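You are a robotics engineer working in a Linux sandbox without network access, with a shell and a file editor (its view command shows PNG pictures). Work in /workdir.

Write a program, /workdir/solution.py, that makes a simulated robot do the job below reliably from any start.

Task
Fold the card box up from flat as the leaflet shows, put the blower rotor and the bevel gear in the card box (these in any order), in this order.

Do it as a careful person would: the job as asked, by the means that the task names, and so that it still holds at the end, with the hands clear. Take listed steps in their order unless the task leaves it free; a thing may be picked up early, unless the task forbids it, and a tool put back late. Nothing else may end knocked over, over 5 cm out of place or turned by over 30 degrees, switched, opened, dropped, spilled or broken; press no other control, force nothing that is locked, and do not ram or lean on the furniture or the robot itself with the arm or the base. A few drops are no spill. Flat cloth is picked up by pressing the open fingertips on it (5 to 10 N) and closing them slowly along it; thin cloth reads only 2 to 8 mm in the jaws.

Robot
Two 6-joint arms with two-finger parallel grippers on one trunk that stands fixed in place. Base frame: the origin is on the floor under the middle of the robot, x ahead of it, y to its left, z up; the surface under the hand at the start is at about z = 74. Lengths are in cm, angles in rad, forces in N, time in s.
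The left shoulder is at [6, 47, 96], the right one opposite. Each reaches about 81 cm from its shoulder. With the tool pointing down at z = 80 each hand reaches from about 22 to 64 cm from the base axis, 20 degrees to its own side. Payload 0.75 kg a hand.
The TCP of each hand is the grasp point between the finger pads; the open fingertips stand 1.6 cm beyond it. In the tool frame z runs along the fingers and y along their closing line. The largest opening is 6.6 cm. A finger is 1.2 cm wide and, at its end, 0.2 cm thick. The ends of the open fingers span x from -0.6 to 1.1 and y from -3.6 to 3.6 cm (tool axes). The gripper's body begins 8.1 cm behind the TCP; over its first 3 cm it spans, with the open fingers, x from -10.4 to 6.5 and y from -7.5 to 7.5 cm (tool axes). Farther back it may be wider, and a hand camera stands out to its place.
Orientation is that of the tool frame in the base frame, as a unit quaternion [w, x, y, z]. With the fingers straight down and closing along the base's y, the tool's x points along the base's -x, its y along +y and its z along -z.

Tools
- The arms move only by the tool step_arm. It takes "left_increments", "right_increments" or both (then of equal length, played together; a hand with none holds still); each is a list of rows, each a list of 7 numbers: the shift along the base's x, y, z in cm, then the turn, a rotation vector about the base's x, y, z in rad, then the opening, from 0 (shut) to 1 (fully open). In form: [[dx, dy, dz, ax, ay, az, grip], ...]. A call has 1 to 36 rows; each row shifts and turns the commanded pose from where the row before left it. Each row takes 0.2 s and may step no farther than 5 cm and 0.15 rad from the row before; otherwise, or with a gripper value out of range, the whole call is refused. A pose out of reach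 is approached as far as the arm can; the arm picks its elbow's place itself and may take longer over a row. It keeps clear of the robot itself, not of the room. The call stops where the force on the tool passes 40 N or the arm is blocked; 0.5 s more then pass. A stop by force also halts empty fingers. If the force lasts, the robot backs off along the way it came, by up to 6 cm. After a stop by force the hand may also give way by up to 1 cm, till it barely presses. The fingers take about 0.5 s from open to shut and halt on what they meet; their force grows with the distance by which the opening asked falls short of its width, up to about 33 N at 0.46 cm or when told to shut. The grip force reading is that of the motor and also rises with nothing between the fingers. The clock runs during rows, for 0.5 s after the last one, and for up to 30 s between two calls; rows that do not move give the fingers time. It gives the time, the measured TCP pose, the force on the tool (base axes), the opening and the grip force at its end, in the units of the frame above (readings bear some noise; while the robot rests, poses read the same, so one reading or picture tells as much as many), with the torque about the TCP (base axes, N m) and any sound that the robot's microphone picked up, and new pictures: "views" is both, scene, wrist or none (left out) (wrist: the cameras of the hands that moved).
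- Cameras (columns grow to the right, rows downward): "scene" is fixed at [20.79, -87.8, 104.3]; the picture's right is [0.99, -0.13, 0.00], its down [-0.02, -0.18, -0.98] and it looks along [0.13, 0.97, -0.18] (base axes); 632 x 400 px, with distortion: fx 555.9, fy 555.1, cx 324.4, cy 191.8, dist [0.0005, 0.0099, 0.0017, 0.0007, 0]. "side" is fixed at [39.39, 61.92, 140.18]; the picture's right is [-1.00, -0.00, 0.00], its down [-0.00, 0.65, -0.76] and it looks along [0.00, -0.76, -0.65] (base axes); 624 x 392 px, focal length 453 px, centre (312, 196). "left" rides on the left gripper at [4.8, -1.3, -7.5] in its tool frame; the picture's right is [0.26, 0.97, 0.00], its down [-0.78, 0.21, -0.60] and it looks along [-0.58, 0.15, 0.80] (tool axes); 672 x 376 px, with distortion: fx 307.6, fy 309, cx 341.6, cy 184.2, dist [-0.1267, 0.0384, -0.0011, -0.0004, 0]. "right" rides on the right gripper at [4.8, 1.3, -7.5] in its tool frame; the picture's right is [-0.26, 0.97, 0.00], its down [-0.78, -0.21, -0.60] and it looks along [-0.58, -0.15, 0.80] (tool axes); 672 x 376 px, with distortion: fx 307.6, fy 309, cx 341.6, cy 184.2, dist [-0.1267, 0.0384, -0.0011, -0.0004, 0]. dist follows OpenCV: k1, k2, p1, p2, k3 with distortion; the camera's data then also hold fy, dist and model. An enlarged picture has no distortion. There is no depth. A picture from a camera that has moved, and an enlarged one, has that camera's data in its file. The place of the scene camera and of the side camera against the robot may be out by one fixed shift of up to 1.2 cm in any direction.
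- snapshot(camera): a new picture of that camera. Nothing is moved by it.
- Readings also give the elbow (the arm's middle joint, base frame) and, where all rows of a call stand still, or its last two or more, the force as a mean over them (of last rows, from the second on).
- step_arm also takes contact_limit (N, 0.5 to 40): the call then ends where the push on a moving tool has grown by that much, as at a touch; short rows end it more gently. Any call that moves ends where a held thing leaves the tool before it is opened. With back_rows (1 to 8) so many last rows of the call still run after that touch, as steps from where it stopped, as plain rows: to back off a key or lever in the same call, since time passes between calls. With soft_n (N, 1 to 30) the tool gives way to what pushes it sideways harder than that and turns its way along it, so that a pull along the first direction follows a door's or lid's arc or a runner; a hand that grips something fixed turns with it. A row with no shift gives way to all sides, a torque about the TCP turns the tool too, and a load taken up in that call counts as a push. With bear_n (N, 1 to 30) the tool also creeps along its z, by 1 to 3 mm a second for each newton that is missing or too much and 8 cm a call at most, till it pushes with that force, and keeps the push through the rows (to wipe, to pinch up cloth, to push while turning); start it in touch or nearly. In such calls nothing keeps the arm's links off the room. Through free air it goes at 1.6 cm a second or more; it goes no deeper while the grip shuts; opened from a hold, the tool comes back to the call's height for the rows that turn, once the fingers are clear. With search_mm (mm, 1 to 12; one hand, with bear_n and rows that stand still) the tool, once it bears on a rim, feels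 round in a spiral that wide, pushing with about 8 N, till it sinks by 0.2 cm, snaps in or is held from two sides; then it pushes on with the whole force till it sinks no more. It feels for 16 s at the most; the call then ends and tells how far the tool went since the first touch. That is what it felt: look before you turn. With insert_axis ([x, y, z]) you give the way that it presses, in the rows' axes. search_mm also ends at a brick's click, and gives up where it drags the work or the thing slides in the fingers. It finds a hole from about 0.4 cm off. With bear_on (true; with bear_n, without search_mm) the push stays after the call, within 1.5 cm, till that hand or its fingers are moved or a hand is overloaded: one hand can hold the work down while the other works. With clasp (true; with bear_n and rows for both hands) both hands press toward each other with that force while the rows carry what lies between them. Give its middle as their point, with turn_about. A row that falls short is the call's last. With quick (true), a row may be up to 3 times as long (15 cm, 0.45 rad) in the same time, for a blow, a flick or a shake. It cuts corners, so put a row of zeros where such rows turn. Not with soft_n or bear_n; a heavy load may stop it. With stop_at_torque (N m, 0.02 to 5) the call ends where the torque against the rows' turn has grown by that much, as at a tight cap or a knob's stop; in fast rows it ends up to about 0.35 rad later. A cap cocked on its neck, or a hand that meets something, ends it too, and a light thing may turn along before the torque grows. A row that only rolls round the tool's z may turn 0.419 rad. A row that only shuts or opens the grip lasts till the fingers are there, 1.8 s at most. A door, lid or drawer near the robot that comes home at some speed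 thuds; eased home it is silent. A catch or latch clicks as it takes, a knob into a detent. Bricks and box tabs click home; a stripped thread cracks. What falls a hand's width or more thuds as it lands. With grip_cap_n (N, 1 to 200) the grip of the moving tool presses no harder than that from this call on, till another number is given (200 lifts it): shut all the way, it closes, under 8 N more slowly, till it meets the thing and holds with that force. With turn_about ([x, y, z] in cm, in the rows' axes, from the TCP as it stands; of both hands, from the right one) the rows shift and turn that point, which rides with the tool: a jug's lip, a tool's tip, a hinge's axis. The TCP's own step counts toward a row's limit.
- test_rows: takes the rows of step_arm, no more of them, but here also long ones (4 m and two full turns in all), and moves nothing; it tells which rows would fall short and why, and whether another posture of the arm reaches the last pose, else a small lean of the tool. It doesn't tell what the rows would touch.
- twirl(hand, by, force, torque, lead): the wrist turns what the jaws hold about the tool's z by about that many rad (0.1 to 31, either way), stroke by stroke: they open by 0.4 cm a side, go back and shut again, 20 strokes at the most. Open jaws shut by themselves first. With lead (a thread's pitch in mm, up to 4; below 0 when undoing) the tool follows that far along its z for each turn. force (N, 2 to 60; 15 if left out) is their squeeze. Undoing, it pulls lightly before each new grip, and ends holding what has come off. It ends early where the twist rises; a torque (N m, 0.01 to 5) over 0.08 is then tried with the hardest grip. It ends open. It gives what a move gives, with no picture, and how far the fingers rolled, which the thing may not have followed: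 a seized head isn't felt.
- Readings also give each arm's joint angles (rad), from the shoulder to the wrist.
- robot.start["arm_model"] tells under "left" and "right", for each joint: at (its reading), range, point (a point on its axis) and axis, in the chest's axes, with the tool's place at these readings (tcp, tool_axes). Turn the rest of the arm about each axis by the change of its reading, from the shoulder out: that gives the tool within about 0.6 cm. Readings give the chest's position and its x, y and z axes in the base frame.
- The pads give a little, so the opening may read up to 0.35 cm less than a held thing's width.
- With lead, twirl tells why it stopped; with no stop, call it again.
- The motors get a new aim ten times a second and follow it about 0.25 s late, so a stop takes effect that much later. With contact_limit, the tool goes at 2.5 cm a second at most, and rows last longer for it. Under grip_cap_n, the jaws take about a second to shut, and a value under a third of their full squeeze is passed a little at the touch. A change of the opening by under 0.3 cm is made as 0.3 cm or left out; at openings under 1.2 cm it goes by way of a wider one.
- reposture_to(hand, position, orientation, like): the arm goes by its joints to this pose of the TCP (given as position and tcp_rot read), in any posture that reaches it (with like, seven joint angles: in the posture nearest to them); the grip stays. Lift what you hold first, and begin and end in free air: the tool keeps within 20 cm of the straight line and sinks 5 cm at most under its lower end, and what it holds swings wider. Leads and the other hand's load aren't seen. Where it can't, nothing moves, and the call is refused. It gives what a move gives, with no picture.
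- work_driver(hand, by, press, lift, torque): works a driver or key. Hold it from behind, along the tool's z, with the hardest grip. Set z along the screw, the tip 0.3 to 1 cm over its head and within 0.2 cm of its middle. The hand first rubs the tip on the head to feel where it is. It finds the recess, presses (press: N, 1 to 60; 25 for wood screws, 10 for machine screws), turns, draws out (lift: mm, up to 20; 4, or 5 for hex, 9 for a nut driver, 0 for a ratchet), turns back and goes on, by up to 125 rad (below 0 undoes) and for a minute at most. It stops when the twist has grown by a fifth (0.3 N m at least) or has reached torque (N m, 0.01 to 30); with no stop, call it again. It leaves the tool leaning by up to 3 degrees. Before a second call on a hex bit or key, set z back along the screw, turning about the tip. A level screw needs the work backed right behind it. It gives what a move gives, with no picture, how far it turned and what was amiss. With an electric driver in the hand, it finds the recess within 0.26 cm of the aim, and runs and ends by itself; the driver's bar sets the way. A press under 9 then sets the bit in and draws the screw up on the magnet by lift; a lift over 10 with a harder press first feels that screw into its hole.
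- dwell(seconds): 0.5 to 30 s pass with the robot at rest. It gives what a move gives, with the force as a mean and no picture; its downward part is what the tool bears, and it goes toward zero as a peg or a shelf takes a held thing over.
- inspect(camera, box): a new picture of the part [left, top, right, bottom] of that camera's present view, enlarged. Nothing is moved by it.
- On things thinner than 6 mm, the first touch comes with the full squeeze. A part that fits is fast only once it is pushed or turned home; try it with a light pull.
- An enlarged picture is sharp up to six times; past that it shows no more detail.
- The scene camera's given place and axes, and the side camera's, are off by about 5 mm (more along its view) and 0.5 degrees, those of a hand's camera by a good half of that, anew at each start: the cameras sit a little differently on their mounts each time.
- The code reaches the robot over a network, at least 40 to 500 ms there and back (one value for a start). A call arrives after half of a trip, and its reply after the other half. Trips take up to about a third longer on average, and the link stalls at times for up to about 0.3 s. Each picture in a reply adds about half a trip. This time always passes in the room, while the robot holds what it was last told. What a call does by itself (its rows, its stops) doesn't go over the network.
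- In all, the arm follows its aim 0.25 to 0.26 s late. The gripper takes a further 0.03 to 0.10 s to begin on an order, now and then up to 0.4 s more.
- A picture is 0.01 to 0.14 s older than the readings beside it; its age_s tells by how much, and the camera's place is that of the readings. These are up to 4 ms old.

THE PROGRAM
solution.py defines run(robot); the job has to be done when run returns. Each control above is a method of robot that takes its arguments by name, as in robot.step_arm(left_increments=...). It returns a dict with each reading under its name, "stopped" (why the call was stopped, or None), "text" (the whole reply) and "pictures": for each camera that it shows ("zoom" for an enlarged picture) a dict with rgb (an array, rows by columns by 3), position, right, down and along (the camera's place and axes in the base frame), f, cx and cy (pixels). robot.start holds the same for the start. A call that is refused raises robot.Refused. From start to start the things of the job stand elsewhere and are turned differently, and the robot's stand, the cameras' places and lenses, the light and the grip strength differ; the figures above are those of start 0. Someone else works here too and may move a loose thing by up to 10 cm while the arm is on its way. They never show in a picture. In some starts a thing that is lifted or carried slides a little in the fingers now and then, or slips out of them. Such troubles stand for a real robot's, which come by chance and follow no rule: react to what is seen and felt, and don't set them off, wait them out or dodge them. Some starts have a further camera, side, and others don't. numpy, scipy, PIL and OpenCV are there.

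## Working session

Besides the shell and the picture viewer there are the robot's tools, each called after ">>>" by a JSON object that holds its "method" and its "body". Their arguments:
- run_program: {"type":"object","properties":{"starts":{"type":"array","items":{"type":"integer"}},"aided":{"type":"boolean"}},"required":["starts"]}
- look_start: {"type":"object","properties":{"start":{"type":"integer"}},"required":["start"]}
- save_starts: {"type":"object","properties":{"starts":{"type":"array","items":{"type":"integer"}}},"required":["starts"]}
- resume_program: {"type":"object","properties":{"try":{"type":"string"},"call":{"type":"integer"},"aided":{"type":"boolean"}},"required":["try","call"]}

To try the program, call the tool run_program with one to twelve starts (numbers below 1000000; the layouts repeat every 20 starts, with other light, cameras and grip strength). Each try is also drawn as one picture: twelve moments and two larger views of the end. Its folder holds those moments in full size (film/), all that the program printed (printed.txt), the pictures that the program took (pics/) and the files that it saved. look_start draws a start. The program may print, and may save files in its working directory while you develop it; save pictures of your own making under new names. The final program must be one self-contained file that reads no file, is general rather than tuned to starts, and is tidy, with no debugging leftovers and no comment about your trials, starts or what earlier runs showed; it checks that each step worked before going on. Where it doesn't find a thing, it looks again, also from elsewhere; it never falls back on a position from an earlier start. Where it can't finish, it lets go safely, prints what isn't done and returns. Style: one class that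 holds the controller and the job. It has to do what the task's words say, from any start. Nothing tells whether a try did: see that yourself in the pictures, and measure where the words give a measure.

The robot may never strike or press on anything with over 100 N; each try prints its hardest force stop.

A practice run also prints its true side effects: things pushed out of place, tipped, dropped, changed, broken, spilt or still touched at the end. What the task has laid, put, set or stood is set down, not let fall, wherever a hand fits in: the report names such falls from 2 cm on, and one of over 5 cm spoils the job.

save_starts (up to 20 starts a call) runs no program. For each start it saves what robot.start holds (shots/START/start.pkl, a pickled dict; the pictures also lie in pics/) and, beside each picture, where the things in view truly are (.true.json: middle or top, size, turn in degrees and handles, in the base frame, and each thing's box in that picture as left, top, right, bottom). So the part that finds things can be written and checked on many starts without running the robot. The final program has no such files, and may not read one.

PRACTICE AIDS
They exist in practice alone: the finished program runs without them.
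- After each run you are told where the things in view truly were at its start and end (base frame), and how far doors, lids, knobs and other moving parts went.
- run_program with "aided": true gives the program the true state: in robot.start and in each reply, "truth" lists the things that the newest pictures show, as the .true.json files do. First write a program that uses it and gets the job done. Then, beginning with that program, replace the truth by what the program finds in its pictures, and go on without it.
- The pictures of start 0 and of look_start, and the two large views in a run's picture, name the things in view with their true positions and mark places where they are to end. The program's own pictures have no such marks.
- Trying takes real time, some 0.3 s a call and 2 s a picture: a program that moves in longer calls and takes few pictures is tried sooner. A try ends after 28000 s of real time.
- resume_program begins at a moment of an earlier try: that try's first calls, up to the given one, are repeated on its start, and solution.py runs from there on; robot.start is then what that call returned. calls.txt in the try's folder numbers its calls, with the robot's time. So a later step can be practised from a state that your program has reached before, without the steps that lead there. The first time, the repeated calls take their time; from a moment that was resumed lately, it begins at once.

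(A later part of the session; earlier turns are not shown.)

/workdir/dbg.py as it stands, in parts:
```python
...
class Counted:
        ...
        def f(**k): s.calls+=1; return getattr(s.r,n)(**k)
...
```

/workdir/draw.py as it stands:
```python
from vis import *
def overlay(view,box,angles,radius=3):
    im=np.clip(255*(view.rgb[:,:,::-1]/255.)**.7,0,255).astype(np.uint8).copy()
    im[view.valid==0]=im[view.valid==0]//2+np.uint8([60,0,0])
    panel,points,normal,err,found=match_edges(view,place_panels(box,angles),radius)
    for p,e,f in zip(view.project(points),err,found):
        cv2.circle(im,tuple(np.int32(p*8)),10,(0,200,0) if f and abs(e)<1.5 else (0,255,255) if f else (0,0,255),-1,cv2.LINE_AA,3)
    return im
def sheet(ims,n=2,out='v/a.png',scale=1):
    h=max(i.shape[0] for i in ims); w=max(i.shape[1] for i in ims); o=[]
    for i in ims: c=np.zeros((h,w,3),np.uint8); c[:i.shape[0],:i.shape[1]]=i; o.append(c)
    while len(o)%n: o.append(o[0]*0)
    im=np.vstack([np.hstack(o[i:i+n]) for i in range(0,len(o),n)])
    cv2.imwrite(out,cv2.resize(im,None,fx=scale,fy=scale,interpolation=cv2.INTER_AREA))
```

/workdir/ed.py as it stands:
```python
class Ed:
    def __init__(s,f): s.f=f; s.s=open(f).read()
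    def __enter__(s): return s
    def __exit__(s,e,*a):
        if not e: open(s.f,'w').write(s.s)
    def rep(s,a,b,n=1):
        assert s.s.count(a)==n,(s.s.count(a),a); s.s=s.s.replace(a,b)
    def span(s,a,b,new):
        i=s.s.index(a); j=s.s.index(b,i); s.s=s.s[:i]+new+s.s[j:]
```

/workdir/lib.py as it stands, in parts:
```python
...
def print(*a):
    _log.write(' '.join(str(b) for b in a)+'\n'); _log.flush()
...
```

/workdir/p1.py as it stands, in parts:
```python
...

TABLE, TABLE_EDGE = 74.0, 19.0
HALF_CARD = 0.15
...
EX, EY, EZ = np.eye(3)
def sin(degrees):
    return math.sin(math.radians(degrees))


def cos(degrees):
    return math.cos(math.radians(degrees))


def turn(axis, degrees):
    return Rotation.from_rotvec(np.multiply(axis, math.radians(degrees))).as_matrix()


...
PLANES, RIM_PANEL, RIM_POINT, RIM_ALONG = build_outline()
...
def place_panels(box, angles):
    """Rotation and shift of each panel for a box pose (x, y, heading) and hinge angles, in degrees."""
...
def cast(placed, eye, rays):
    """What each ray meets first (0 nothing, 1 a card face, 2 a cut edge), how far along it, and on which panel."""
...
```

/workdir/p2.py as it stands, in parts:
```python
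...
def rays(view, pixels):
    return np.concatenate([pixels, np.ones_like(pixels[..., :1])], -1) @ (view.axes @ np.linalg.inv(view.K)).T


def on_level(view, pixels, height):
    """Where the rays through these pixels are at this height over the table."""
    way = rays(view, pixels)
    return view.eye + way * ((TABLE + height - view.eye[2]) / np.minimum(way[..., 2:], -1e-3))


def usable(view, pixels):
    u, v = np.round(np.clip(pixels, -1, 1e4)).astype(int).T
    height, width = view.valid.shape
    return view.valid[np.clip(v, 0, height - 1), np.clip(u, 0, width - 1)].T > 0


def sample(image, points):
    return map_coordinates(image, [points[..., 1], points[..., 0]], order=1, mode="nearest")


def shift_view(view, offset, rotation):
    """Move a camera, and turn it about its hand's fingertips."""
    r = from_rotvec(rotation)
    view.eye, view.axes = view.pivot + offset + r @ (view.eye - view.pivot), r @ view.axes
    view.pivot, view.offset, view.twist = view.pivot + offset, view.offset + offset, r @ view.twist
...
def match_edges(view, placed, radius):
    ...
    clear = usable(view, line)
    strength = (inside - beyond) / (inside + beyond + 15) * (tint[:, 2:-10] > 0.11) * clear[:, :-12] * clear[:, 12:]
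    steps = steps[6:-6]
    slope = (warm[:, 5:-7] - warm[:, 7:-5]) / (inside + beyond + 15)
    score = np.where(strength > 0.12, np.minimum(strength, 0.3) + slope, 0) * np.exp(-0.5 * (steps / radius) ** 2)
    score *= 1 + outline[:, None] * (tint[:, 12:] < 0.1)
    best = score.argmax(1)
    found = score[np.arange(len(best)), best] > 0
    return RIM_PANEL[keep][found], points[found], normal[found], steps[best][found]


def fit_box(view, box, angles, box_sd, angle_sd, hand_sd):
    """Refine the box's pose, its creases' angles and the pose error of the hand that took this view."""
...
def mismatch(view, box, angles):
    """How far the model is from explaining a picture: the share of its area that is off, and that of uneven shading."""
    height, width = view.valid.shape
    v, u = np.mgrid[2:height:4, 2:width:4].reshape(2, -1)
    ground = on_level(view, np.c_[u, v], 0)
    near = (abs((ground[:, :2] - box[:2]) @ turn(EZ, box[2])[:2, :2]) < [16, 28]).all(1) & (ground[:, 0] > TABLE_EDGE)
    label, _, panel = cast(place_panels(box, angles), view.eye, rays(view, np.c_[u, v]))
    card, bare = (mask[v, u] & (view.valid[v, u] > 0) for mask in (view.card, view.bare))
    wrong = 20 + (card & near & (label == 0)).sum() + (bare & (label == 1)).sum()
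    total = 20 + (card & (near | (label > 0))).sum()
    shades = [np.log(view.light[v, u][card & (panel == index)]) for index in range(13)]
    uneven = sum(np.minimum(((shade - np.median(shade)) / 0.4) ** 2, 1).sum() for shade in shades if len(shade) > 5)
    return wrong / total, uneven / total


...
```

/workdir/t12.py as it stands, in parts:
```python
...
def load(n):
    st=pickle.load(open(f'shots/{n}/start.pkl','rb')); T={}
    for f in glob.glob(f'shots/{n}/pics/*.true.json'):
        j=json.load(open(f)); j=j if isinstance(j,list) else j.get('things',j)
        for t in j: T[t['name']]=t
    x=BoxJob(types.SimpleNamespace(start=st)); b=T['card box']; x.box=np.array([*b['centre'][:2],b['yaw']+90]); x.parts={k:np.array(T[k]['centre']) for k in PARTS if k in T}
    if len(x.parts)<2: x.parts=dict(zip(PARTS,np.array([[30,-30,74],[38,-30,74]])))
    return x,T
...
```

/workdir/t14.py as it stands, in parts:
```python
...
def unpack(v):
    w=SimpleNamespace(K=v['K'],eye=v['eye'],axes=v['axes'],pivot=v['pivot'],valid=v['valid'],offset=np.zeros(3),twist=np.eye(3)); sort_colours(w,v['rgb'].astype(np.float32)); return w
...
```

View /workdir/v/a.png

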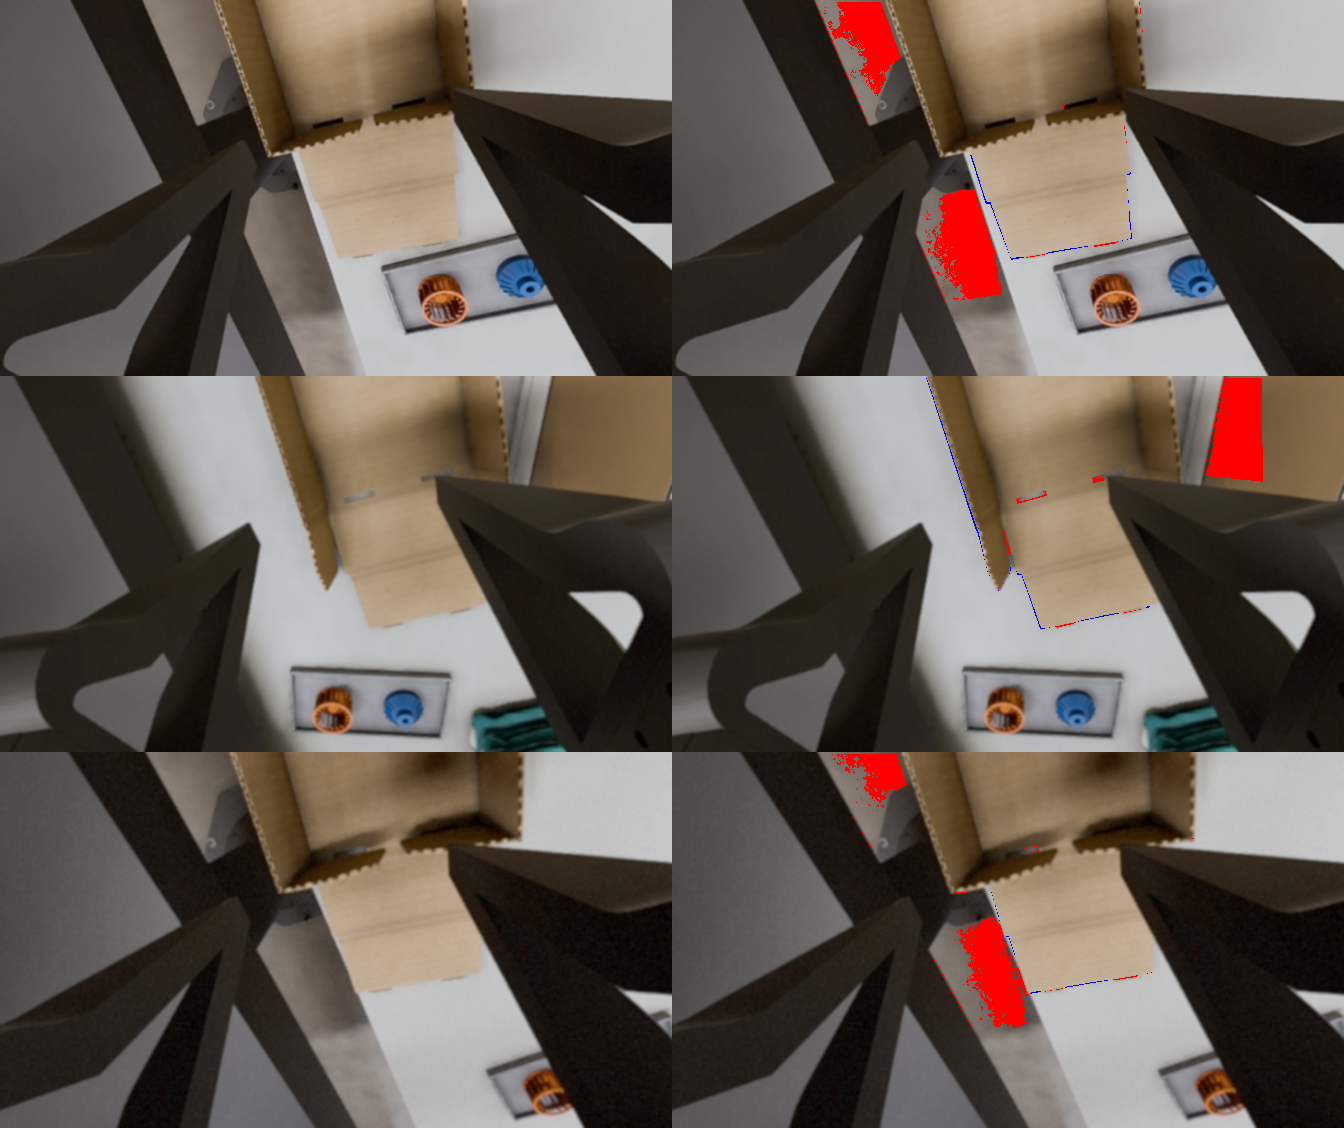

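```bash
cd /workdir; python3 - <<'E'
from ed import Ed
with Ed('p2.py') as e:
    e.span('''    height, width = view.valid.shape
    v, u = np.mgrid[2:height:4''','''    shades = [''','''    height, width = view.valid.shape
    v, u = np.mgrid[2:height:4, 2:width:4]
    pixels = np.c_[u.ravel(), v.ravel()]
    ground = on_level(view, pixels, 0)
    near = (abs((ground[:, :2] - box[:2]) @ turn(EZ, box[2])[:2, :2]) < [16, 28]).all(1) & (ground[:, 0] > TABLE_EDGE)
    label, _, panel = (a.reshape(u.shape) for a in cast(place_panels(box, angles), view.eye, rays(view, pixels)))
    card, bare = (mask[v, u] & (view.valid[v, u] > 0) for mask in (view.card, view.bare))
    patches = cv2.connectedComponents(np.uint8(card & (near.reshape(u.shape) | (label > 0))), connectivity=4)[1]
    card &= np.isin(patches, patches[card & (label > 0)])
    wrong, total = 20 + (card & (label == 0)).sum() + (bare & (label == 1)).sum(), 20 + card.sum()
    global DBG; DBG = (card & (label == 0)).sum() / total, (bare & (label == 1)).sum() / total  #D
''')
    e.rep('''    return RIM_PANEL[keep][found], points[found]''','''    global NEXP; NEXP = len(found)  #D
    return RIM_PANEL[keep][found], points[found]''')
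with Ed('p1.py') as e:
    e.rep('TABLE, TABLE_EDGE = 74.0, 19.0','TABLE, TABLE_EDGE = 74.0, 25.0')
E
cat > t18.py <<'E'
import pickle,sys,glob,re,numpy as np,t14
from t14 import *
from multiprocessing import Pool
def one(f):
    d=pickle.load(open(f,'rb'))
    if 'guesses' not in d or d['truth'] is None or not np.any(d['box_sd']) or d['box_sd'][0]>3: return None
    v=unpack(d['views'][0]); out=[]; rng=np.random.default_rng(len(f)+int(f[-7:-4]))
    for k in range(3):
        a=rng.uniform(0,6.3); sh=np.array([np.cos(a),np.sin(a),0])*(0,3,6)[k]+[0,0,rng.normal()*4*(k>0)]; fits=[]
        for p,g in d['guesses']:
            an=d['angles'].copy(); an[list(g)]=list(g.values()); q=fit_box(v,np.array(p)+sh,an,d['box_sd'],d['angle_sd'],d['doubt']); q.d=t14.DBG; q.n=t14.NEXP; fits.append(q)
        q=min(fits,key=lambda f:f.cost); out.append((f,k,q.wrong,*q.d,q.edges,q.n,q.box))
    return out
if __name__=='__main__':
    fs=sorted(glob.glob('runs/07[9]*/look*.pkl'))
    with Pool(2) as P: R=[r for r in P.map(one,fs) if r]
    pickle.dump(R,open('v/acc.pkl','wb'))
E
time python3 t18.py; cat > t19.py <<'E'
import pickle,numpy as np
np.set_printoptions(precision=2,suppress=True,linewidth=200,legacy='1.25')
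R=pickle.load(open('v/acc.pkl','rb'))
print(len(R))
for r in R:
    a=r[0]
    if a[2]>.06 or a[5]/max(a[6],1)<.6: print('good',a[0][9:-4],np.array(a[2:5]),a[5],a[6])
bad=[(b,np.linalg.norm((b[7]-r[0][7])[:2]),b[7]-r[0][7]) for r in R for b in r[1:] if np.linalg.norm((b[7]-r[0][7])[:2])>1.2]
print(len(bad),'bad; wrong<.1:',sum(b[2]<.1 for b,_,_ in bad),' <.15',sum(b[2]<.15 for b,_,_ in bad),' <.25',sum(b[2]<.25 for b,_,_ in bad))
sh=np.array([r[0][5]/max(r[0][6],1) for r in R]); print('good share',np.percentile(sh,[1,5,25,50]))
for lim in (.1,.25):
    sh=np.array([b[5]/max(b[6],1) for b,_,_ in bad if b[2]<lim]); print('bad share',lim,np.percentile(sh,[25,50,75,95]), 'dist',np.percentile([d for b,d,_ in bad if b[2]<lim],[25,50,75,95]))
E
python3 t19.py
```

```text
326
good start1/look012 [0.02 0.01 0.01] 117 207
good start1/look013 [0.04 0.03 0.01] 115 195
good start1/look019 [0.03 0.02 0.01] 65 112
good start1/look026 [0.06 0.05 0.  ] 117 155
good start1/look028 [0.06 0.06 0.  ] 115 150
good start1/look040 [0.01 0.   0.  ] 88 151
good start1/look042 [0.02 0.01 0.01] 69 143
good start1/look043 [0.02 0.   0.  ] 86 166
good start1/look044 [0.02 0.01 0.  ] 79 163
good start1/look051 [0.02 0.01 0.  ] 87 161
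good start1/look052 [0.36 0.35 0.  ] 62 110
good start1/look053 [0.01 0.01 0.  ] 88 159
good start1/look054 [0.01 0.   0.  ] 87 158
good start1/look059 [0.02 0.   0.  ] 24 63
good start1/look064 [0.03 0.   0.01] 31 66
good start13/look013 [0.02 0.01 0.01] 101 213
good start13/look037 [0.01 0.   0.  ] 89 160
good start13/look038 [0.01 0.   0.  ] 108 197
good start13/look039 [0.02 0.   0.01] 69 130
good start13/look040 [0.01 0.   0.  ] 86 173
good start13/look041 [0.01 0.   0.  ] 83 173
good start13/look044 [0.02 0.   0.  ] 86 163
good start13/look045 [0.02 0.   0.01] 70 137
good start13/look046 [0.02 0.01 0.01] 83 156
good start13/look047 [0.02 0.01 0.  ] 86 152
good start13/look052 [0.02 0.   0.  ] 26 52
good start13/look057 [0.03 0.   0.01] 28 61
good start14/look013 [0.02 0.   0.01] 122 223
good start14/look034 [0.01 0.   0.  ] 75 134
good start14/look035 [0.01 0.   0.  ] 98 171
good start14/look036 [0.03 0.02 0.  ] 68 127
good start14/look037 [0.02 0.01 0.  ] 72 142
good start14/look038 [0.02 0.01 0.  ] 71 144
good start14/look039 [0.04 0.02 0.  ] 42 109
good start14/look040 [0.03 0.01 0.01] 57 135
good start14/look041 [0.05 0.02 0.01] 70 134
good start14/look042 [0.04 0.02 0.01] 65 149
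good start14/look043 [0.03 0.01 0.01] 60 142
good start14/look044 [0.04 0.02 0.01] 69 143
good start14/look050 [0.01 0.   0.  ] 98 185
good start14/look054 [0.02 0.   0.  ] 88 164
good start14/look055 [0.12 0.11 0.  ] 61 131
good start14/look056 [0.01 0.   0.01] 77 148
good start14/look057 [0.01 0.   0.01] 80 150
good start14/look062 [0.02 0.   0.  ] 30 65
good start14/look067 [0.03 0.01 0.01] 30 66
good start2/look013 [0.03 0.01 0.01] 113 206
good start2/look034 [0.02 0.   0.  ] 85 153
good start2/look042 [0.01 0.   0.  ] 103 182
good start2/look048 [0.01 0.01 0.  ] 109 185
good start2/look049 [0.01 0.   0.  ] 106 182
good start2/look055 [0.01 0.01 0.  ] 108 187
good start2/look056 [0.1  0.   0.09] 55 176
good start2/look062 [0.02 0.01 0.  ] 100 184
good start2/look063 [0.01 0.   0.  ] 100 181
good start4/look012 [0.02 0.01 0.01] 119 204
good start4/look013 [0.03 0.01 0.02] 112 195
good start4/look017 [0.06 0.06 0.  ] 123 165
good start4/look022 [0.09 0.08 0.01] 71 98
good start4/look036 [0.04 0.04 0.  ] 100 173
good start4/look043 [0.04 0.03 0.  ] 98 178
good start4/look050 [0.04 0.03 0.  ] 102 177
good start5/look012 [0.02 0.   0.01] 122 210
good start5/look013 [0.02 0.   0.01] 110 216
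good start5/look015 [0.01 0.   0.  ] 101 191
good start5/look017 [0.03 0.02 0.  ] 106 181
good start5/look038 [0.01 0.   0.  ] 80 154
good start5/look045 [0.02 0.   0.  ] 79 152
good start5/look052 [0.06 0.   0.05] 46 151
good start5/look059 [0.02 0.   0.  ] 85 152
good start6/look013 [0.02 0.   0.01] 106 227
good start6/look035 [0.01 0.   0.  ] 77 130
good start6/look037 [0.02 0.   0.  ] 72 131
good start6/look038 [0.01 0.   0.  ] 80 152
good start6/look039 [0.01 0.   0.  ] 84 146
good start6/look040 [0.04 0.01 0.01] 49 134
good start6/look041 [0.04 0.01 0.01] 59 132
good start6/look042 [0.03 0.01 0.01] 67 140
good start6/look047 [0.01 0.   0.  ] 101 173
good start6/look048 [0.02 0.01 0.  ] 59 133
good start6/look049 [0.02 0.01 0.  ] 77 158
good start6/look050 [0.01 0.01 0.  ] 83 165
good start6/look055 [0.03 0.   0.  ] 27 56
good start6/look060 [0.04 0.   0.01] 31 63
good start7/look040 [0.02 0.   0.01] 73 150
good start7/look042 [0.02 0.   0.01] 45 134
good start7/look043 [0.02 0.   0.01] 73 154
good start7/look044 [0.02 0.   0.01] 78 150
good start7/look047 [0.02 0.01 0.  ] 95 160
good start7/look048 [0.25 0.24 0.  ] 69 126
good start7/look049 [0.01 0.   0.  ] 85 146
good start7/look050 [0.01 0.   0.  ] 83 148
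good start7/look055 [0.03 0.   0.  ] 31 66
good start7/look060 [0.03 0.   0.01] 26 63
327 bad; wrong<.1: 62  <.15 85  <.25 126
good share [0.37 0.47 0.58 0.69]
bad share 0.1 [0.35 0.44 0.6  0.72] dist [2.23 3.17 3.69 4.79]
bad share 0.25 [0.16 0.28 0.44 0.68] dist [2.84 3.76 5.45 6.75]
real	2m32.167s
user	4m40.353s
sys	0m3.240s
```

```bash
cd /workdir; sed -n '/STEP 19/,/STEP 21/p' runs/079_start2/log.txt | cut -c1-200; echo; sed -n '/roll_flap -1/,/crease_flap 1/p' runs/079_start14/log.txt | cut -c1-200 | sed 's/H\[[^]]*\] \[[^]]*\] \[[^]]*\]//'
```

```text
STEP 19 survey  call 250 t474 | F85 B89 rf90 lf91 rb91 lb90 box[31.1 17.4 -2. ] t0
 look51 l 34+193/138 35+192/135 35+192/134 box [-0.6 -0.7 -0.8] dz -0.52 w [ 1.1 -0.5 -3.3] F83 B83 rf82 lf82 rb91 lb82 Ro50 Rt24 Ri3
 look52 l 84+166/155 84+166/154 101+166/133 box [-0.7  0.1 -1.6] dz -0.66 w [ 1.5 -0.5 -3.3] F84 B82 rf82 lf84 rb92 lb83
 look53 r 411+74/16 box [-0.6 -0.7 -0.8] dz -0.12 w [-2.7  1.4  0.4] F83 B83 rf82 lf82 rb91 lb82 Ro50 Rt24 Ri3
 look54 r 1000+0/0 box [-0.6 -0.7 -0.8] dz -0.12 w [-2.7  1.   0.3] F83 B83 rf82 lf82 rb91 lb82 Ro50 Rt24 Ri3
 part blower rotor 0.95 [ 33.59 -13.02  74.  ] [34.1, -12.5, 75.7]
 part bevel gear 0.85 [ 41.47 -12.46  74.  ] [42.1, -11.9, 75.6]
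STEP 20 roll_flap -1 call 257 t484 | F85 B86 rf90 lf91 rb91 lb90 box[31.1 17.4 -2. ] t0
 axes left (90, 1, 18)
 look55 l 32+188/106 box [-0.1 -0.5 -0.6] dz -0.34 w [ 0.5 -0.7 -3.3] F82 B85 rf82 lf82 rb91 lb82 Ro50 Rt24 Ri3
 pinched t508 l [7.1 3.4 3.2] F [-4.  2.  2.] op 0.2/33 | F85 B89 rf90 lf91 rb91 lb90 box[31.  17.4 -3. ] t0
 carried t511 l [7.2 3.5 3.2] F [ 0.  1. 11.] op 0.2/34 | F85 B89 rf90 lf91 rb91 lb90 box[32.7 10.8 -1. ] t0
 look56 r 176+276/58 box [-0.5 -0.7 -0.5] dz 0.10 w [-2.4  0.9  0.4] F82 B85 rf83 lf82 rb93 lb82 Ro48 Rt23 Ri2
FAILED RuntimeError('the box does not look as it should') ['roll_flap:1080', 'view_flap:1024', 'view_end:720', 'look:710', 'adopt:702'] F85 B89 rf90 lf91 rb91 lb90 box[32.7 10.8 -1. ] t0
 pic 57
STEP 21 survey  call 266 t516 | F85 B89 rf90 lf91 rb91 lb90 box[32.7 10.8 -1. ] t0

STEP 15 roll_flap -1 call 231 t407 | F83 B87 rf82 lf88 rb92 lb91 Ro50 Rt25 Ri2 box[32.7  9.9  0. ] t0
 carried t408 l [7.7 3.2 3.3] F [2. 0. 7.] op 0.2/30 | F83 B87 rf82 lf88 rb92 lb91 Ro50 Rt25 Ri2 box[32.7  9.9  0. ] t0
 look38 r 21+306/72 box [-0.4 -0.2  0.9] dz -0.23 w [-0.7  2.3 -2.9] F86 B86 rf79 lf86 rb89 lb84 Ro50 Rt24 Ri3
 axes right (0, 0, -3)
   m[-0.3 0.1 -0.0] [-5 -7 2] [-0.5 -11.1 7.9]  F82 B88 rf92 lf88 rb92 lb91 Ro90 Rt50 Ri9 box[32.6  9.9  0. ] t0
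   m[-0.1 -0.3 0.2] [0 -0 6] [-0.4 -10.0 4.8]  F84 B88 rf94 lf88 rb92 lb91 Ro90 Rt84 Ri34 box[32.6  9.9  0. ] t0
   m[-0.1 -0.3 0.5] [1 7 6] [-0.6 -10.2 3.1]  F85 B88 rf90 lf88 rb90 lb91 Ro89 Rt94 Ri68 box[32.5  9.5  2. ] t0
 shut t425 r [  0.  -10.3   1.8] F [-1. -1.  8.] op 1.9/31 | F86 B88 rf90 lf88 rb90 lb91 Ro89 Rt86 Ri80 box[32.3  9.2  2. ] t0
 shut t430 r [ -2.9 -10.2   1.6] F [3. 4. 0.] op 0.9/30 | F86 B87 rf90 lf88 rb90 lb91 Ro90 Rt71 Ri109 box[32.4  9.7  0. ] t0
  # ['heard: click, click']
 down t433 r [ -3.1 -10.3   0.9] F [ 3.  4. 10.] op 1.0/8 | F86 B87 rf90 lf88 rb90 lb91 Ro90 Rt80 Ri100 box[32.4  9.7  1. ] t0
 axes right (-90, 0, -4)
 top t446 r [-0.1 -9.7  6.4] F [ 1.  4. 17.] op 0.0/21 | F86 B87 rf90 lf88 rb90 lb91 Ro90 Rt84 Ri95 box[32.4  9.6  1. ] t0
 look39 r 53+322/42 35+424/74 735+416/48 box [-0.3  2.9 -0. ] dz -0.21 w [-2.   2.4 -2.9] F86 B86 rf79 lf86 rb89 lb84 Ro56 Rt52 Ri32
STEP 16 square_walls -1 call 255 t448 | F86 B87 rf90 lf88 rb90 lb91 Ro90 Rt85 Ri95 box[32.4  9.6  1. ] t0
 carried t451 l [7.2 0.3 3.3] F [-4.  2.  5.] op 0.2/30 | F86 B87 rf90 lf88 rb90 lb91 Ro90 Rt85 Ri95 box[32.6  7.   0. ] t0
 look40 r 37+443/58 box [-0.6  2.9  0.5] dz -0.12 w [-1.8  2.2 -3. ] F87 B85 rf79 lf86 rb89 lb84 Ro56 Rt52 Ri32
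 axes right (-90, 0, -18)
   m[0.2 0.2 0.3] [-6 -6 1] [-3.9 -3.9 4.5]  F88 B87 rf90 lf88 rb90 lb91 Ro90 Rt85 Ri95 box[32.6  7.   0. ] t0
STEP 17 roll_flap -1 call 263 t461 | F88 B87 rf90 lf88 rb90 lb91 Ro90 Rt85 Ri95 box[32.7  7.   0. ] t0
 carried t462 l [7.8 0.3 3.3] F [-2.  2.  7.] op 0.2/30 | F88 B87 rf90 lf88 rb90 lb91 Ro90 Rt85 Ri95 box[32.7  7.   0. ] t0
 look41 r 52+388/70 box [-0.3  2.9  0.1] dz 0.14 w [-1.4  2.1 -2.9] F86 B86 rf79 lf86 rb89 lb84 Ro56 Rt53 Ri33
 axes right (0, 0, -3)
   m[-0.3 -0.0 -0.5] [-5 -6 0] [-0.7 -8.2 7.4]  F88 B87 rf90 lf88 rb90 lb91 Ro90 Rt85 Ri95 box[32.7  7.   0. ] t0
   m[0.1 -1.3 -0.9] [-0 -4 1] [-0.2 -8.1 3.7]  F88 B87 rf90 lf88 rb90 lb91 Ro90 Rt84 Ri95 box[32.7  7.2  0. ] t0
   m[0.6 -1.6 -0.6] [0 1 0] [0.3 -9.5 1.9]  F88 B87 rf90 lf88 rb90 lb91 Ro90 Rt84 Ri95 box[32.9  7.6 -1. ] t0
 shut t479 r [  0.7 -11.9   0.9] F [-1. -6. 11.] op 0.8/30 | F88 B87 rf90 lf88 rb90 lb91 Ro90 Rt85 Ri96 box[33.4  8.2 -2. ] t0
 down t481 r [  0.7 -11.8   0.3] F [ 1. -2. 11.] op 0.9/8 | F88 B87 rf90 lf88 rb90 lb91 Ro90 Rt85 Ri96 box[33.4  8.2 -2. ] t0
 shut t486 r [ -2.4 -11.1   1.4] F [ 4. -0. -1.] op 0.9/30 | F88 B88 rf90 lf87 rb90 lb91 Ro90 Rt85 Ri96 box[33.3  8.7 -5. ] t0
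 down t488 r [ -2.5 -11.1   1.4] F [ 4. -2. 13.] op 1.0/11 | F88 B88 rf90 lf87 rb90 lb91 Ro90 Rt85 Ri96 box[33.3  8.7 -5. ] t0
 shut t494 r [  3.2 -11.1   1.3] F [ -9. -16.   5.] op 0.9/30 | F88 B89 rf90 lf87 rb90 lb91 Ro90 Rt84 Ri96 box[34.8  9.   1. ] t0
 down t496 r [  3.3 -11.1   1.1] F [-4. -7. 13.] op 0.9/11 | F88 B89 rf90 lf87 rb90 lb91 Ro90 Rt84 Ri96 box[34.8  9.   1. ] t0
 shut t501 r [  0.6 -11.4   1.5] F [ 1. -5.  1.] op 0.9/30 | F88 B89 rf90 lf87 rb90 lb91 Ro90 Rt85 Ri96 box[33.5  8.7 -4. ] t1
 down t503 r [  0.5 -11.4   1.4] F [ 4. -1. 13.] op 1.0/11 | F88 B88 rf90 lf87 rb90 lb91 Ro90 Rt85 Ri96 box[33.5  8.6 -4. ] t0
 shut t508 r [ -1.  -11.3   1.2] F [4. 1. 0.] op 0.9/30 | F88 B88 rf90 lf87 rb90 lb91 Ro90 Rt85 Ri96 box[33.3  8.7 -5. ] t0
 down t510 r [ -1.1 -11.4   1.1] F [ 4. -2. 12.] op 1.0/11 | F88 B88 rf90 lf87 rb90 lb91 Ro90 Rt85 Ri96 box[33.2  8.5 -5. ] t0
 look42 r 45+399/67 30+499/71 413+398/30 box [-0.3  3.   0.3] dz 0.32 w [-1.2  1.8 -2.9] F86 B86 rf79 lf86 rb89 lb84 Ro53 Rt54 Ri35
STEP 18 square_walls -1 call 294 t518 | F88 B90 rf90 lf87 rb90 lb91 Ro90 Rt84 Ri95 Lo1 box[33.1  7.5  0. ] t3
 carried t520 l [7.3 0.1 3.1] F [-0.  2.  6.] op 0.2/30 | F88 B90 rf90 lf87 rb90 lb91 Ro90 Rt84 Ri95 Lo1 box[33.1  7.5  0. ] t3
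 look43 r 35+498/59 box [-0.4  3.1  0.4] dz 0.14 w [-1.   1.6 -2.9] F89 B85 rf79 lf86 rb89 lb84 Ro53 Rt54 Ri35
 axes right (-90, 0, -18)
   m[0.1 0.2 0.2] [-6 -6 2] [-3.7 -3.8 4.3]  F88 B90 rf90 lf87 rb90 lb91 Ro90 Rt84 Ri95 Lo1 box[33.1  7.5  0. ] t2
STEP 19 roll_flap -1 call 301 t529 | F88 B90 rf90 lf87 rb90 lb91 Ro90 Rt84 Ri95 Lo1 box[33.1  7.5  0. ] t2
 carried t530 l [7.5 0.1 3.1] F [0. 2. 6.] op 0.2/30 | F88 B90 rf90 lf87 rb90 lb91 Ro90 Rt84 Ri95 Lo1 box[33.1  7.5  0. ] t2
 look44 r 46+408/69 box [0.  3.1 0.2] dz 0.04 w [-0.7  1.4 -2.9] F86 B86 rf79 lf86 rb89 lb84 Ro53 Rt54 Ri35
 axes right (0, 0, -3)
   m[-0.2 0.1 -0.4] [-4 -8 2] [-0.1 -7.8 7.5]  F88 B90 rf90 lf87 rb90 lb91 Ro90 Rt84 Ri95 Lo1 box[33.1  7.5  0. ] t2
   m[0.4 -0.8 1.9] [-5 -10 30] [0.2 -7.7 6.5]  F88 B88 rf91 lf87 rb91 lb91 Ro90 Rt84 Ri95 Lo1 box[33.5  8.  -1. ] t0
  # ['stops so far: 1, the hardest at 51 N', 'stopped in row 3 (right hand): the force on the tool passed its limit at 51 N (the readings are from after the stop); the commanded pose is now the measur
    ~r n18 d[  0.4 -10.7  -5.9] max3.6 F[-1. -0.  2.] push[0. 0. 0.] at[ -0.1 -19.2  12.2]
    ~r n2 d[ 0.1  0.2 -4.4] max2.2 F[0. 1. 2.] push[0. 0. 0.] at[ -0.1 -19.1   7.9]
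    ~r n12 d[-0.3  8.9  0.4] max1.5 F[-4. -8.  2.] push[-0.  1. -4.] at[ -0.2 -10.9   7.5]
    ~r n5 d[ 0.3  0.2 -3.9] max1.2 F[ -5. -10.  30.] push[ 0. -2. -4.] at[  0.4 -10.3   6.5]
    ~r n4 d[ 0.8 -1.2 -1.5] max0.6 F[-0. -1.  1.] push[ 0. -4. -2.] at[  0.8 -10.8   6.5]
FAILED RuntimeError('a move was stopped') ['roll_flap:1100', 'move:631'] F88 B88 rf90 lf87 rb90 lb91 Ro90 Rt84 Ri95 Lo0 box[34.   8.5  0. ] t0
 pic 45
STEP 20 survey  call 310 t544 | F88 B88 rf90 lf87 rb90 lb91 Ro90 Rt84 Ri95 Lo0 box[34.   8.5  0. ] t0
 look46 l 34+239/129 34+239/130 34+239/130 box [-0.3 -0.1  0.4] dz -0.57 w [ 1.7 -2.2 -3.3] F86 B85 rf79 lf86 rb89 lb81
 look47 l 30+282/147 30+282/147 56+303/134 box [-0.   0.4 -0.8] dz -0.44 w [ 1.3 -3.5 -3.2] F86 B82 rf80 lf86 rb89 lb84 Ro88 Rt85 Ri95
 look48 r 68+357/90 box [-0.   0.4 -0.8] dz 0.08 w [ 1.2  2.2 -3.2] F86 B82 rf80 lf86 rb89 lb84 Ro88 Rt85 Ri95
 look49 r 69+128/41 box [-0.   0.4 -0.8] dz 0.11 w [ 1.6  2.3 -2.7] F86 B82 rf80 lf86 rb89 lb84 Ro88 Rt85 Ri95
 part blower rotor 0.94 [22.03 -9.79 74.  ] [22.2, -10.3, 75.7]
 part bevel gear 0.85 [ 21.66 -17.77  74.  ] [22.0, -18.3, 75.6]
STEP 21 roll_flap -1 call 318 t556 | F88 B88 rf90 lf87 rb90 lb91 Ro90 Rt84 Ri95 box[33.9  9.4  0. ] t0
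 axes left (90, 1, 18)
 look50 l 17+194/98 box [-0.1 -0.4  0.1] dz -0.28 w [ 1.2 -2.9 -3.3] F86 B84 rf80 lf86 rb89 lb84 Ro88 Rt85 Ri95
 pinched t578 l [6.8 2.9 3.2] F [-5.  3.  2.] op 0.2/30 | F88 B88 rf90 lf87 rb90 lb91 Ro90 Rt84 Ri95 box[33.5  9.5 -1. ] t0
 carried t580 l [6.8 2.9 3.2] F [-3.  2.  8.] op 0.2/30 | F88 B88 rf90 lf87 rb90 lb91 Ro90 Rt84 Ri95 box[33.5  9.5 -1. ] t0
 look51 r 35+456/61 box [-0.2  0.2 -0.2] dz 0.04 w [ 1.   2.  -3.2] F86 B84 rf81 lf86 rb89 lb84 Ro90 Rt85 Ri95
 axes right (0, 0, -3)
 shut t592 r [ -0.2 -10.4   1.4] F [-2. -3.  4.] op 0.8/30 | F88 B88 rf90 lf87 rb90 lb91 Ro90 Rt85 Ri96 box[33.6  9.5 -1. ] t0
 down t595 r [ -0.3 -10.4   0.5] F [ 0.  4. 10.] op 0.9/9 | F88 B88 rf90 lf87 rb90 lb91 Ro90 Rt85 Ri96 box[33.6  9.5 -1. ] t0
 shut t600 r [ -3.2 -10.5   1.6] F [3. 6. 0.] op 0.8/30 | F88 B88 rf90 lf87 rb90 lb91 Ro90 Rt85 Ri96 box[33.6  9.4 -1. ] t0
 down t602 r [ -3.2 -10.4   1.4] F [ 2.  3. 12.] op 0.9/11 | F88 B88 rf90 lf87 rb90 lb91 Ro90 Rt84 Ri96 box[33.5  9.4 -1. ] t0
 shut t608 r [  3.4 -10.3   2.2] F [ -6. -10.   2.] op 0.8/30 | F88 B88 rf90 lf87 rb90 lb91 Ro90 Rt84 Ri96 box[33.8  9.7 -1. ] t0
 down t609 r [  3.5 -10.3   1.9] F [-0. -0. 13.] op 0.9/11 | F88 B88 rf90 lf87 rb90 lb91 Ro90 Rt84 Ri96 box[33.8  9.7 -1. ] t0
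 shut t615 r [ -0.1 -10.2   1.6] F [-1. -2. -1.] op 0.8/30 | F88 B88 rf90 lf87 rb90 lb91 Ro90 Rt84 Ri96 box[33.7  9.7 -1. ] t0
 down t616 r [ -0.2 -10.2   1.5] F [ 1.  3. 13.] op 0.9/10 | F88 B88 rf90 lf87 rb90 lb91 Ro90 Rt84 Ri96 box[33.7  9.7 -2. ] t0
 shut t622 r [ -1.9 -10.2   1.6] F [4. 9. 0.] op 0.8/30 | F88 B88 rf90 lf87 rb90 lb91 Ro90 Rt84 Ri96 box[33.7  9.7 -2. ] t0
 down t624 r [ -2.  -10.3   1.5] F [ 3.  3. 11.] op 0.9/11 | F88 B88 rf90 lf87 rb90 lb91 Ro90 Rt84 Ri96 box[33.7  9.6 -2. ] t0
 look52 r 38+517/71 373+512/28 886+494/46 box [-0.2  0.2  0.5] dz 0.06 w [ 1.   2.1 -3.2] F86 B84 rf81 lf86 rb89 lb84 Ro91 Rt85 Ri95
STEP 22 crease_flap 1 call 349 t632 | F88 B88 rf90 lf87 rb90 lb91 Ro90 Rt83 Ri96 box[33.6  9.6 -2. ] t0
```

```bash
cd /workdir; for s in 1 6; do sed -n '/roll_flap -1/,/crease_flap 1/p' runs/079_start$s/log.txt | grep -v "^   m" | cut -c1-170 | sed 's/F8[0-9] B[0-9]* rf[0-9]* lf[0-9]* rb[0-9]* lb[0-9]*//' | head -32; echo; done; cat > t20.py <<'E'
from t14 import *
ims=[]
for a in sys.argv[1:]:
    r,s,n=map(int,a.split(':')); d=pickle.load(open(f'runs/{r:03d}_start{s}/look{n:03d}.pkl','rb')); view=unpack(d['views'][0])
    for p,g in d['guesses'][-2:]:
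        an=d['angles'].copy(); an[list(g)]=list(g.values()); f=fit_box(view,p,an,d['box_sd'],d['angle_sd'],d['doubt'])
        h,w=view.valid.shape; v,u=np.mgrid[0:h,0:w].reshape(2,-1); label,_,panel=[q.reshape(h,w) for q in cast(place_panels(f.box,f.angles),f.view.eye,rays(f.view,np.c_[u,v]))]
        im=np.clip(255*(view.rgb[:,:,::-1]/255.)**.7,0,255).astype(np.uint8); k=(panel*3+label).astype(np.float32)
        im[(k!=np.roll(k,1,0))|(k!=np.roll(k,1,1))]=(0,0,255); ims.append(im); print(round(f.wrong,3),round(f.cost,3),f.box.round(1))
sheet(ims,2,scale=1)
E
python3 t20.py 79:14:39
```

```text
STEP 18 roll_flap -1 call 261 t407 |  Ro50 Rt28 Ri2 box[31.3 11.5  1. ] t0
 carried t410 l [6.6 3.3 3.4] F [-1. -0.  8.] op 0.2/33 |  Ro50 Rt28 Ri2 box[32.8 12.2 -1. ] t0
 look44 r 18+324/77 box [-0.5 -0.1  0.4] dz -0.36 w [ 1.4  3.3 -2.8]  Ro50 Rt25 Ri4
 axes right (0, 0, -3)
 shut t426 r [  0.3 -10.4   1.7] F [1. 4. 9.] op 0.8/33 |  Ro90 Rt72 Ri108 box[32.9 12.2  0. ] t0
 down t427 r [  0.4 -10.4   1.6] F [-1. -0. 16.] op 0.9/12 |  Ro90 Rt76 Ri104 box[32.9 12.2  0. ] t0
 shut t432 r [ -3.  -10.3   1.5] F [ 2.  4. -1.] op 0.8/33 |  Ro90 Rt77 Ri104 box[33.  12.3 -1. ] t0
 down t434 r [ -3.1 -10.3   1.5] F [ 2.  2. 14.] op 0.9/12 |  Ro90 Rt77 Ri104 box[32.9 12.3 -1. ] t0
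 shut t439 r [  3.3 -10.2   1.9] F [-2. -4.  3.] op 0.8/33 |  Ro90 Rt77 Ri103 box[33.  12.4 -1. ] t0
 down t441 r [  3.3 -10.2   1.8] F [-3. -2. 15.] op 0.9/12 |  Ro90 Rt78 Ri103 box[33.  12.4 -1. ] t0
 shut t446 r [ -0.3 -10.3   1.3] F [2. 6. 0.] op 0.8/32 |  Ro90 Rt78 Ri102 box[33.  12.3  0. ] t0
 down t447 r [ -0.3 -10.3   1.3] F [ 1. -2. 14.] op 0.9/12 |  Ro90 Rt78 Ri102 box[33.  12.3  0. ] t0
 shut t452 r [ -2.  -10.3   1.3] F [2. 6. 1.] op 0.8/33 |  Ro90 Rt78 Ri102 box[33.  12.3 -1. ] t0
 down t453 r [ -2.  -10.3   1.3] F [-0. -3. 13.] op 0.9/11 |  Ro90 Rt78 Ri102 box[33.  12.3 -1. ] t0
 look45 r 27+516/57 691+502/52 735+521/50 box [-0.3 -0.1 -0.5] dz -0.33 w [ 1.5  3.4 -2.8]  Ro91 Rt85 Ri95
STEP 19 roll_flap -1 call 293 t462 |  Ro90 Rt78 Ri101 box[33.  12.3 -1. ] t0
 carried t463 l [6.6 3.7 3.4] F [0. 0. 7.] op 0.2/34 |  Ro90 Rt78 Ri101 box[33.  12.3 -1. ] t0
 look46 r 26+507/49 box [-0.3 -0.2 -0.6] dz -0.34 w [ 1.5  3.2 -2.8]  Ro92 Rt85 Ri95
 axes right (0, 0, -3)
 shut t472 r [  0.1 -10.4   1.2] F [-1. -2.  2.] op 0.8/34 |  Ro90 Rt79 Ri102 box[33.  12.2 -1. ] t0
 down t474 r [  0.1 -10.4   1.1] F [-0.  0. 17.] op 0.9/12 |  Ro90 Rt79 Ri101 box[33.  12.2 -1. ] t0
 shut t478 r [ -3.  -10.3   1.4] F [ 4.  9. -0.] op 0.8/33 |  Ro90 Rt80 Ri101 box[33.  12.4 -1. ] t0
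 down t480 r [ -3.  -10.3   1.4] F [ 1.  0. 13.] op 0.9/12 |  Ro90 Rt79 Ri101 box[33.  12.3 -1. ] t0
 shut t485 r [  3.2 -10.2   1.9] F [-6. -9.  2.] op 0.8/32 |  Ro90 Rt80 Ri101 box[33.  12.4 -1. ] t0
 down t487 r [  3.2 -10.2   1.9] F [-0. -0. 15.] op 0.9/12 |  Ro90 Rt80 Ri101 box[33.  12.4 -1. ] t0
 shut t492 r [ -0.2 -10.2   1.3] F [ 5.  9. -1.] op 0.8/33 |  Ro90 Rt80 Ri101 box[33.  12.4 -1. ] t0
 down t493 r [ -0.2 -10.2   1.3] F [ 2.  5. 14.] op 0.9/11 |  Ro90 Rt80 Ri101 box[33.  12.4 -1. ] t0
 shut t498 r [ -1.9 -10.2   1.4] F [3. 8. 1.] op 0.8/33 |  Ro90 Rt80 Ri101 box[33.  12.4 -1. ] t0
 down t500 r [ -2.  -10.3   1.4] F [ 2.  4. 15.] op 0.9/12 |  Ro90 Rt80 Ri101 box[33.  12.4 -1. ] t0
 look47 r 23+513/53 690+492/46 733+521/42 box [-0.3 -0.1 -1.1] dz -0.30 w [ 1.5  3.1 -2.8]  Ro91 Rt85 Ri95
STEP 20 roll_flap -1 call 320 t508 |  Ro90 Rt79 Ri100 box[33.  12.3 -1. ] t0
 carried t509 l [6.5 3.7 3.4] F [-0.  1.  7.] op 0.2/33 |  Ro90 Rt79 Ri100 box[33.  12.3 -1. ] t0

STEP 15 roll_flap -1 call 244 t403 |  Ro50 Rt24 Ri1 box[31.1  9.7  0. ] t0
 carried t405 l [7.2 2.5 3.3] F [-1.  3. 10.] op 0.2/31 |  Ro50 Rt24 Ri1 box[31.1  9.7  0. ] t0
 look39 r 19+279/84 box [-0.2 -0.1  0.4] dz -0.29 w [ 1.4  4.8 -4.5]  Ro49 Rt24 Ri3
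 axes right (0, 0, -3)
 shut t421 r [  0.2 -10.2   1.8] F [-1. -0. 10.] op 1.8/31 |  Ro89 Rt82 Ri85 box[30.9  9.   2. ] t0
 shut t426 r [ -2.9 -10.3   1.6] F [ 4.  6. -1.] op 0.9/31 |  Ro90 Rt70 Ri110 box[31.   9.3  1. ] t0
 down t427 r [ -3.  -10.4   1.5] F [ 1.  1. 13.] op 0.9/11 |  Ro90 Rt77 Ri103 box[31.   9.2  1. ] t0
 shut t433 r [  3.3 -10.2   1.7] F [-0.  0.  4.] op 0.9/31 |  Ro90 Rt79 Ri101 box[31.1  9.4  1. ] t0
  # ['heard: click, click']
 down t434 r [  3.3 -10.2   1.7] F [-1. -0. 17.] op 0.9/11 |  Ro90 Rt80 Ri100 box[31.1  9.4  1. ] t0
 axes right (-90, 0, -4)
 top t446 r [-0.1 -9.7  6.3] F [ 3.  4. 20.] op 0.0/16 |  Ro90 Rt88 Ri92 box[31.1  9.4  1. ] t0
 look40 r 49+389/49 25+434/67 908+413/51 box [-0.2  3.1 -0.5] dz -0.18 w [ 0.4  4.9 -4.6]  Ro56 Rt52 Ri32
STEP 16 square_walls -1 call 271 t448 |  Ro90 Rt88 Ri91 box[31.1  9.4  1. ] t0
 carried t452 l [ 7.2 -0.3  3.3] F [0. 0. 6.] op 0.2/31 |  Ro90 Rt88 Ri91 Lo0 box[32.7  6.8  1. ] t0
 look41 r 53+382/58 box [-0.4  3.1 -0.4] dz -0.15 w [ 0.7  4.8 -4.6]  Ro56 Rt52 Ri32
 axes right (-90, 0, -18)
STEP 17 roll_flap -1 call 279 t461 |  Ro90 Rt88 Ri91 Lo0 box[32.7  6.8  1. ] t0
 carried t462 l [ 7.4 -0.3  3.3] F [-1.  1.  9.] op 0.2/31 |  Ro90 Rt88 Ri91 Lo0 box[32.7  6.8  1. ] t0
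 look42 r 43+401/69 box [-0.   3.  -0.5] dz 0.12 w [ 1.1  4.7 -4.6]  Ro56 Rt53 Ri33
 axes right (0, 0, -3)
 shut t478 r [  0.8 -11.8   1.1] F [-1. -7. 10.] op 0.8/31 |  Ro90 Rt88 Ri92 box[33.4  8.  -1. ] t0
 down t480 r [  0.7 -11.8   0.6] F [ 0. -3. 14.] op 0.9/10 |  Ro90 Rt88 Ri92 box[33.4  8.  -1. ] t0
 shut t486 r [ -2.5 -11.3   1.6] F [ 2. -3. -0.] op 0.9/32 |  Ro90 Rt88 Ri92 box[33.1  8.3 -4. ] t0
 down t487 r [ -2.5 -11.3   1.5] F [ 4. -2. 13.] op 0.9/11 |  Ro90 Rt88 Ri92 box[33.1  8.3 -4. ] t0
 shut t493 r [  3.  -11.    1.3] F [ -8. -16.   4.] op 0.9/31 |  Ro90 Rt88 Ri93 box[35.2  8.9  3. ] t0
 down t495 r [  3.  -11.    1.2] F [ -7. -10.  16.] op 0.9/11 |  Ro90 Rt87 Ri93 box[35.2  8.9  3. ] t0
 shut t500 r [  1.1 -11.5   1.4] F [ 5. -1.  0.] op 0.9/31 |  Ro90 Rt87 Ri93 box[33.5  8.4 -2. ] t0
 down t501 r [  1.  -11.5   1.4] F [ 1. -5. 16.] op 0.9/11 |  Ro90 Rt87 Ri93 box[33.4  8.3 -2. ] t0
 shut t506 r [ -1.2 -11.4   1.2] F [ 2. -4. -0.] op 0.9/31 |  Ro90 Rt87 Ri94 box[33.3  8.4 -3. ] t0
 down t508 r [ -1.3 -11.4   1.2] F [ 2. -4. 14.] op 0.9/11 |  Ro90 Rt87 Ri94 box[33.2  8.3 -3. ] t0
 look43 r 30+396/74 50+409/64 598+379/22 box [0.1 0.5 0.1] dz 0.04 w [ 2.1  4.6 -4.5]  Ro86 Rt85 Ri95

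0.039 0.344 [32.1 12.5  1. ]
0.03 0.425 [32.   9.6  0.6]
```

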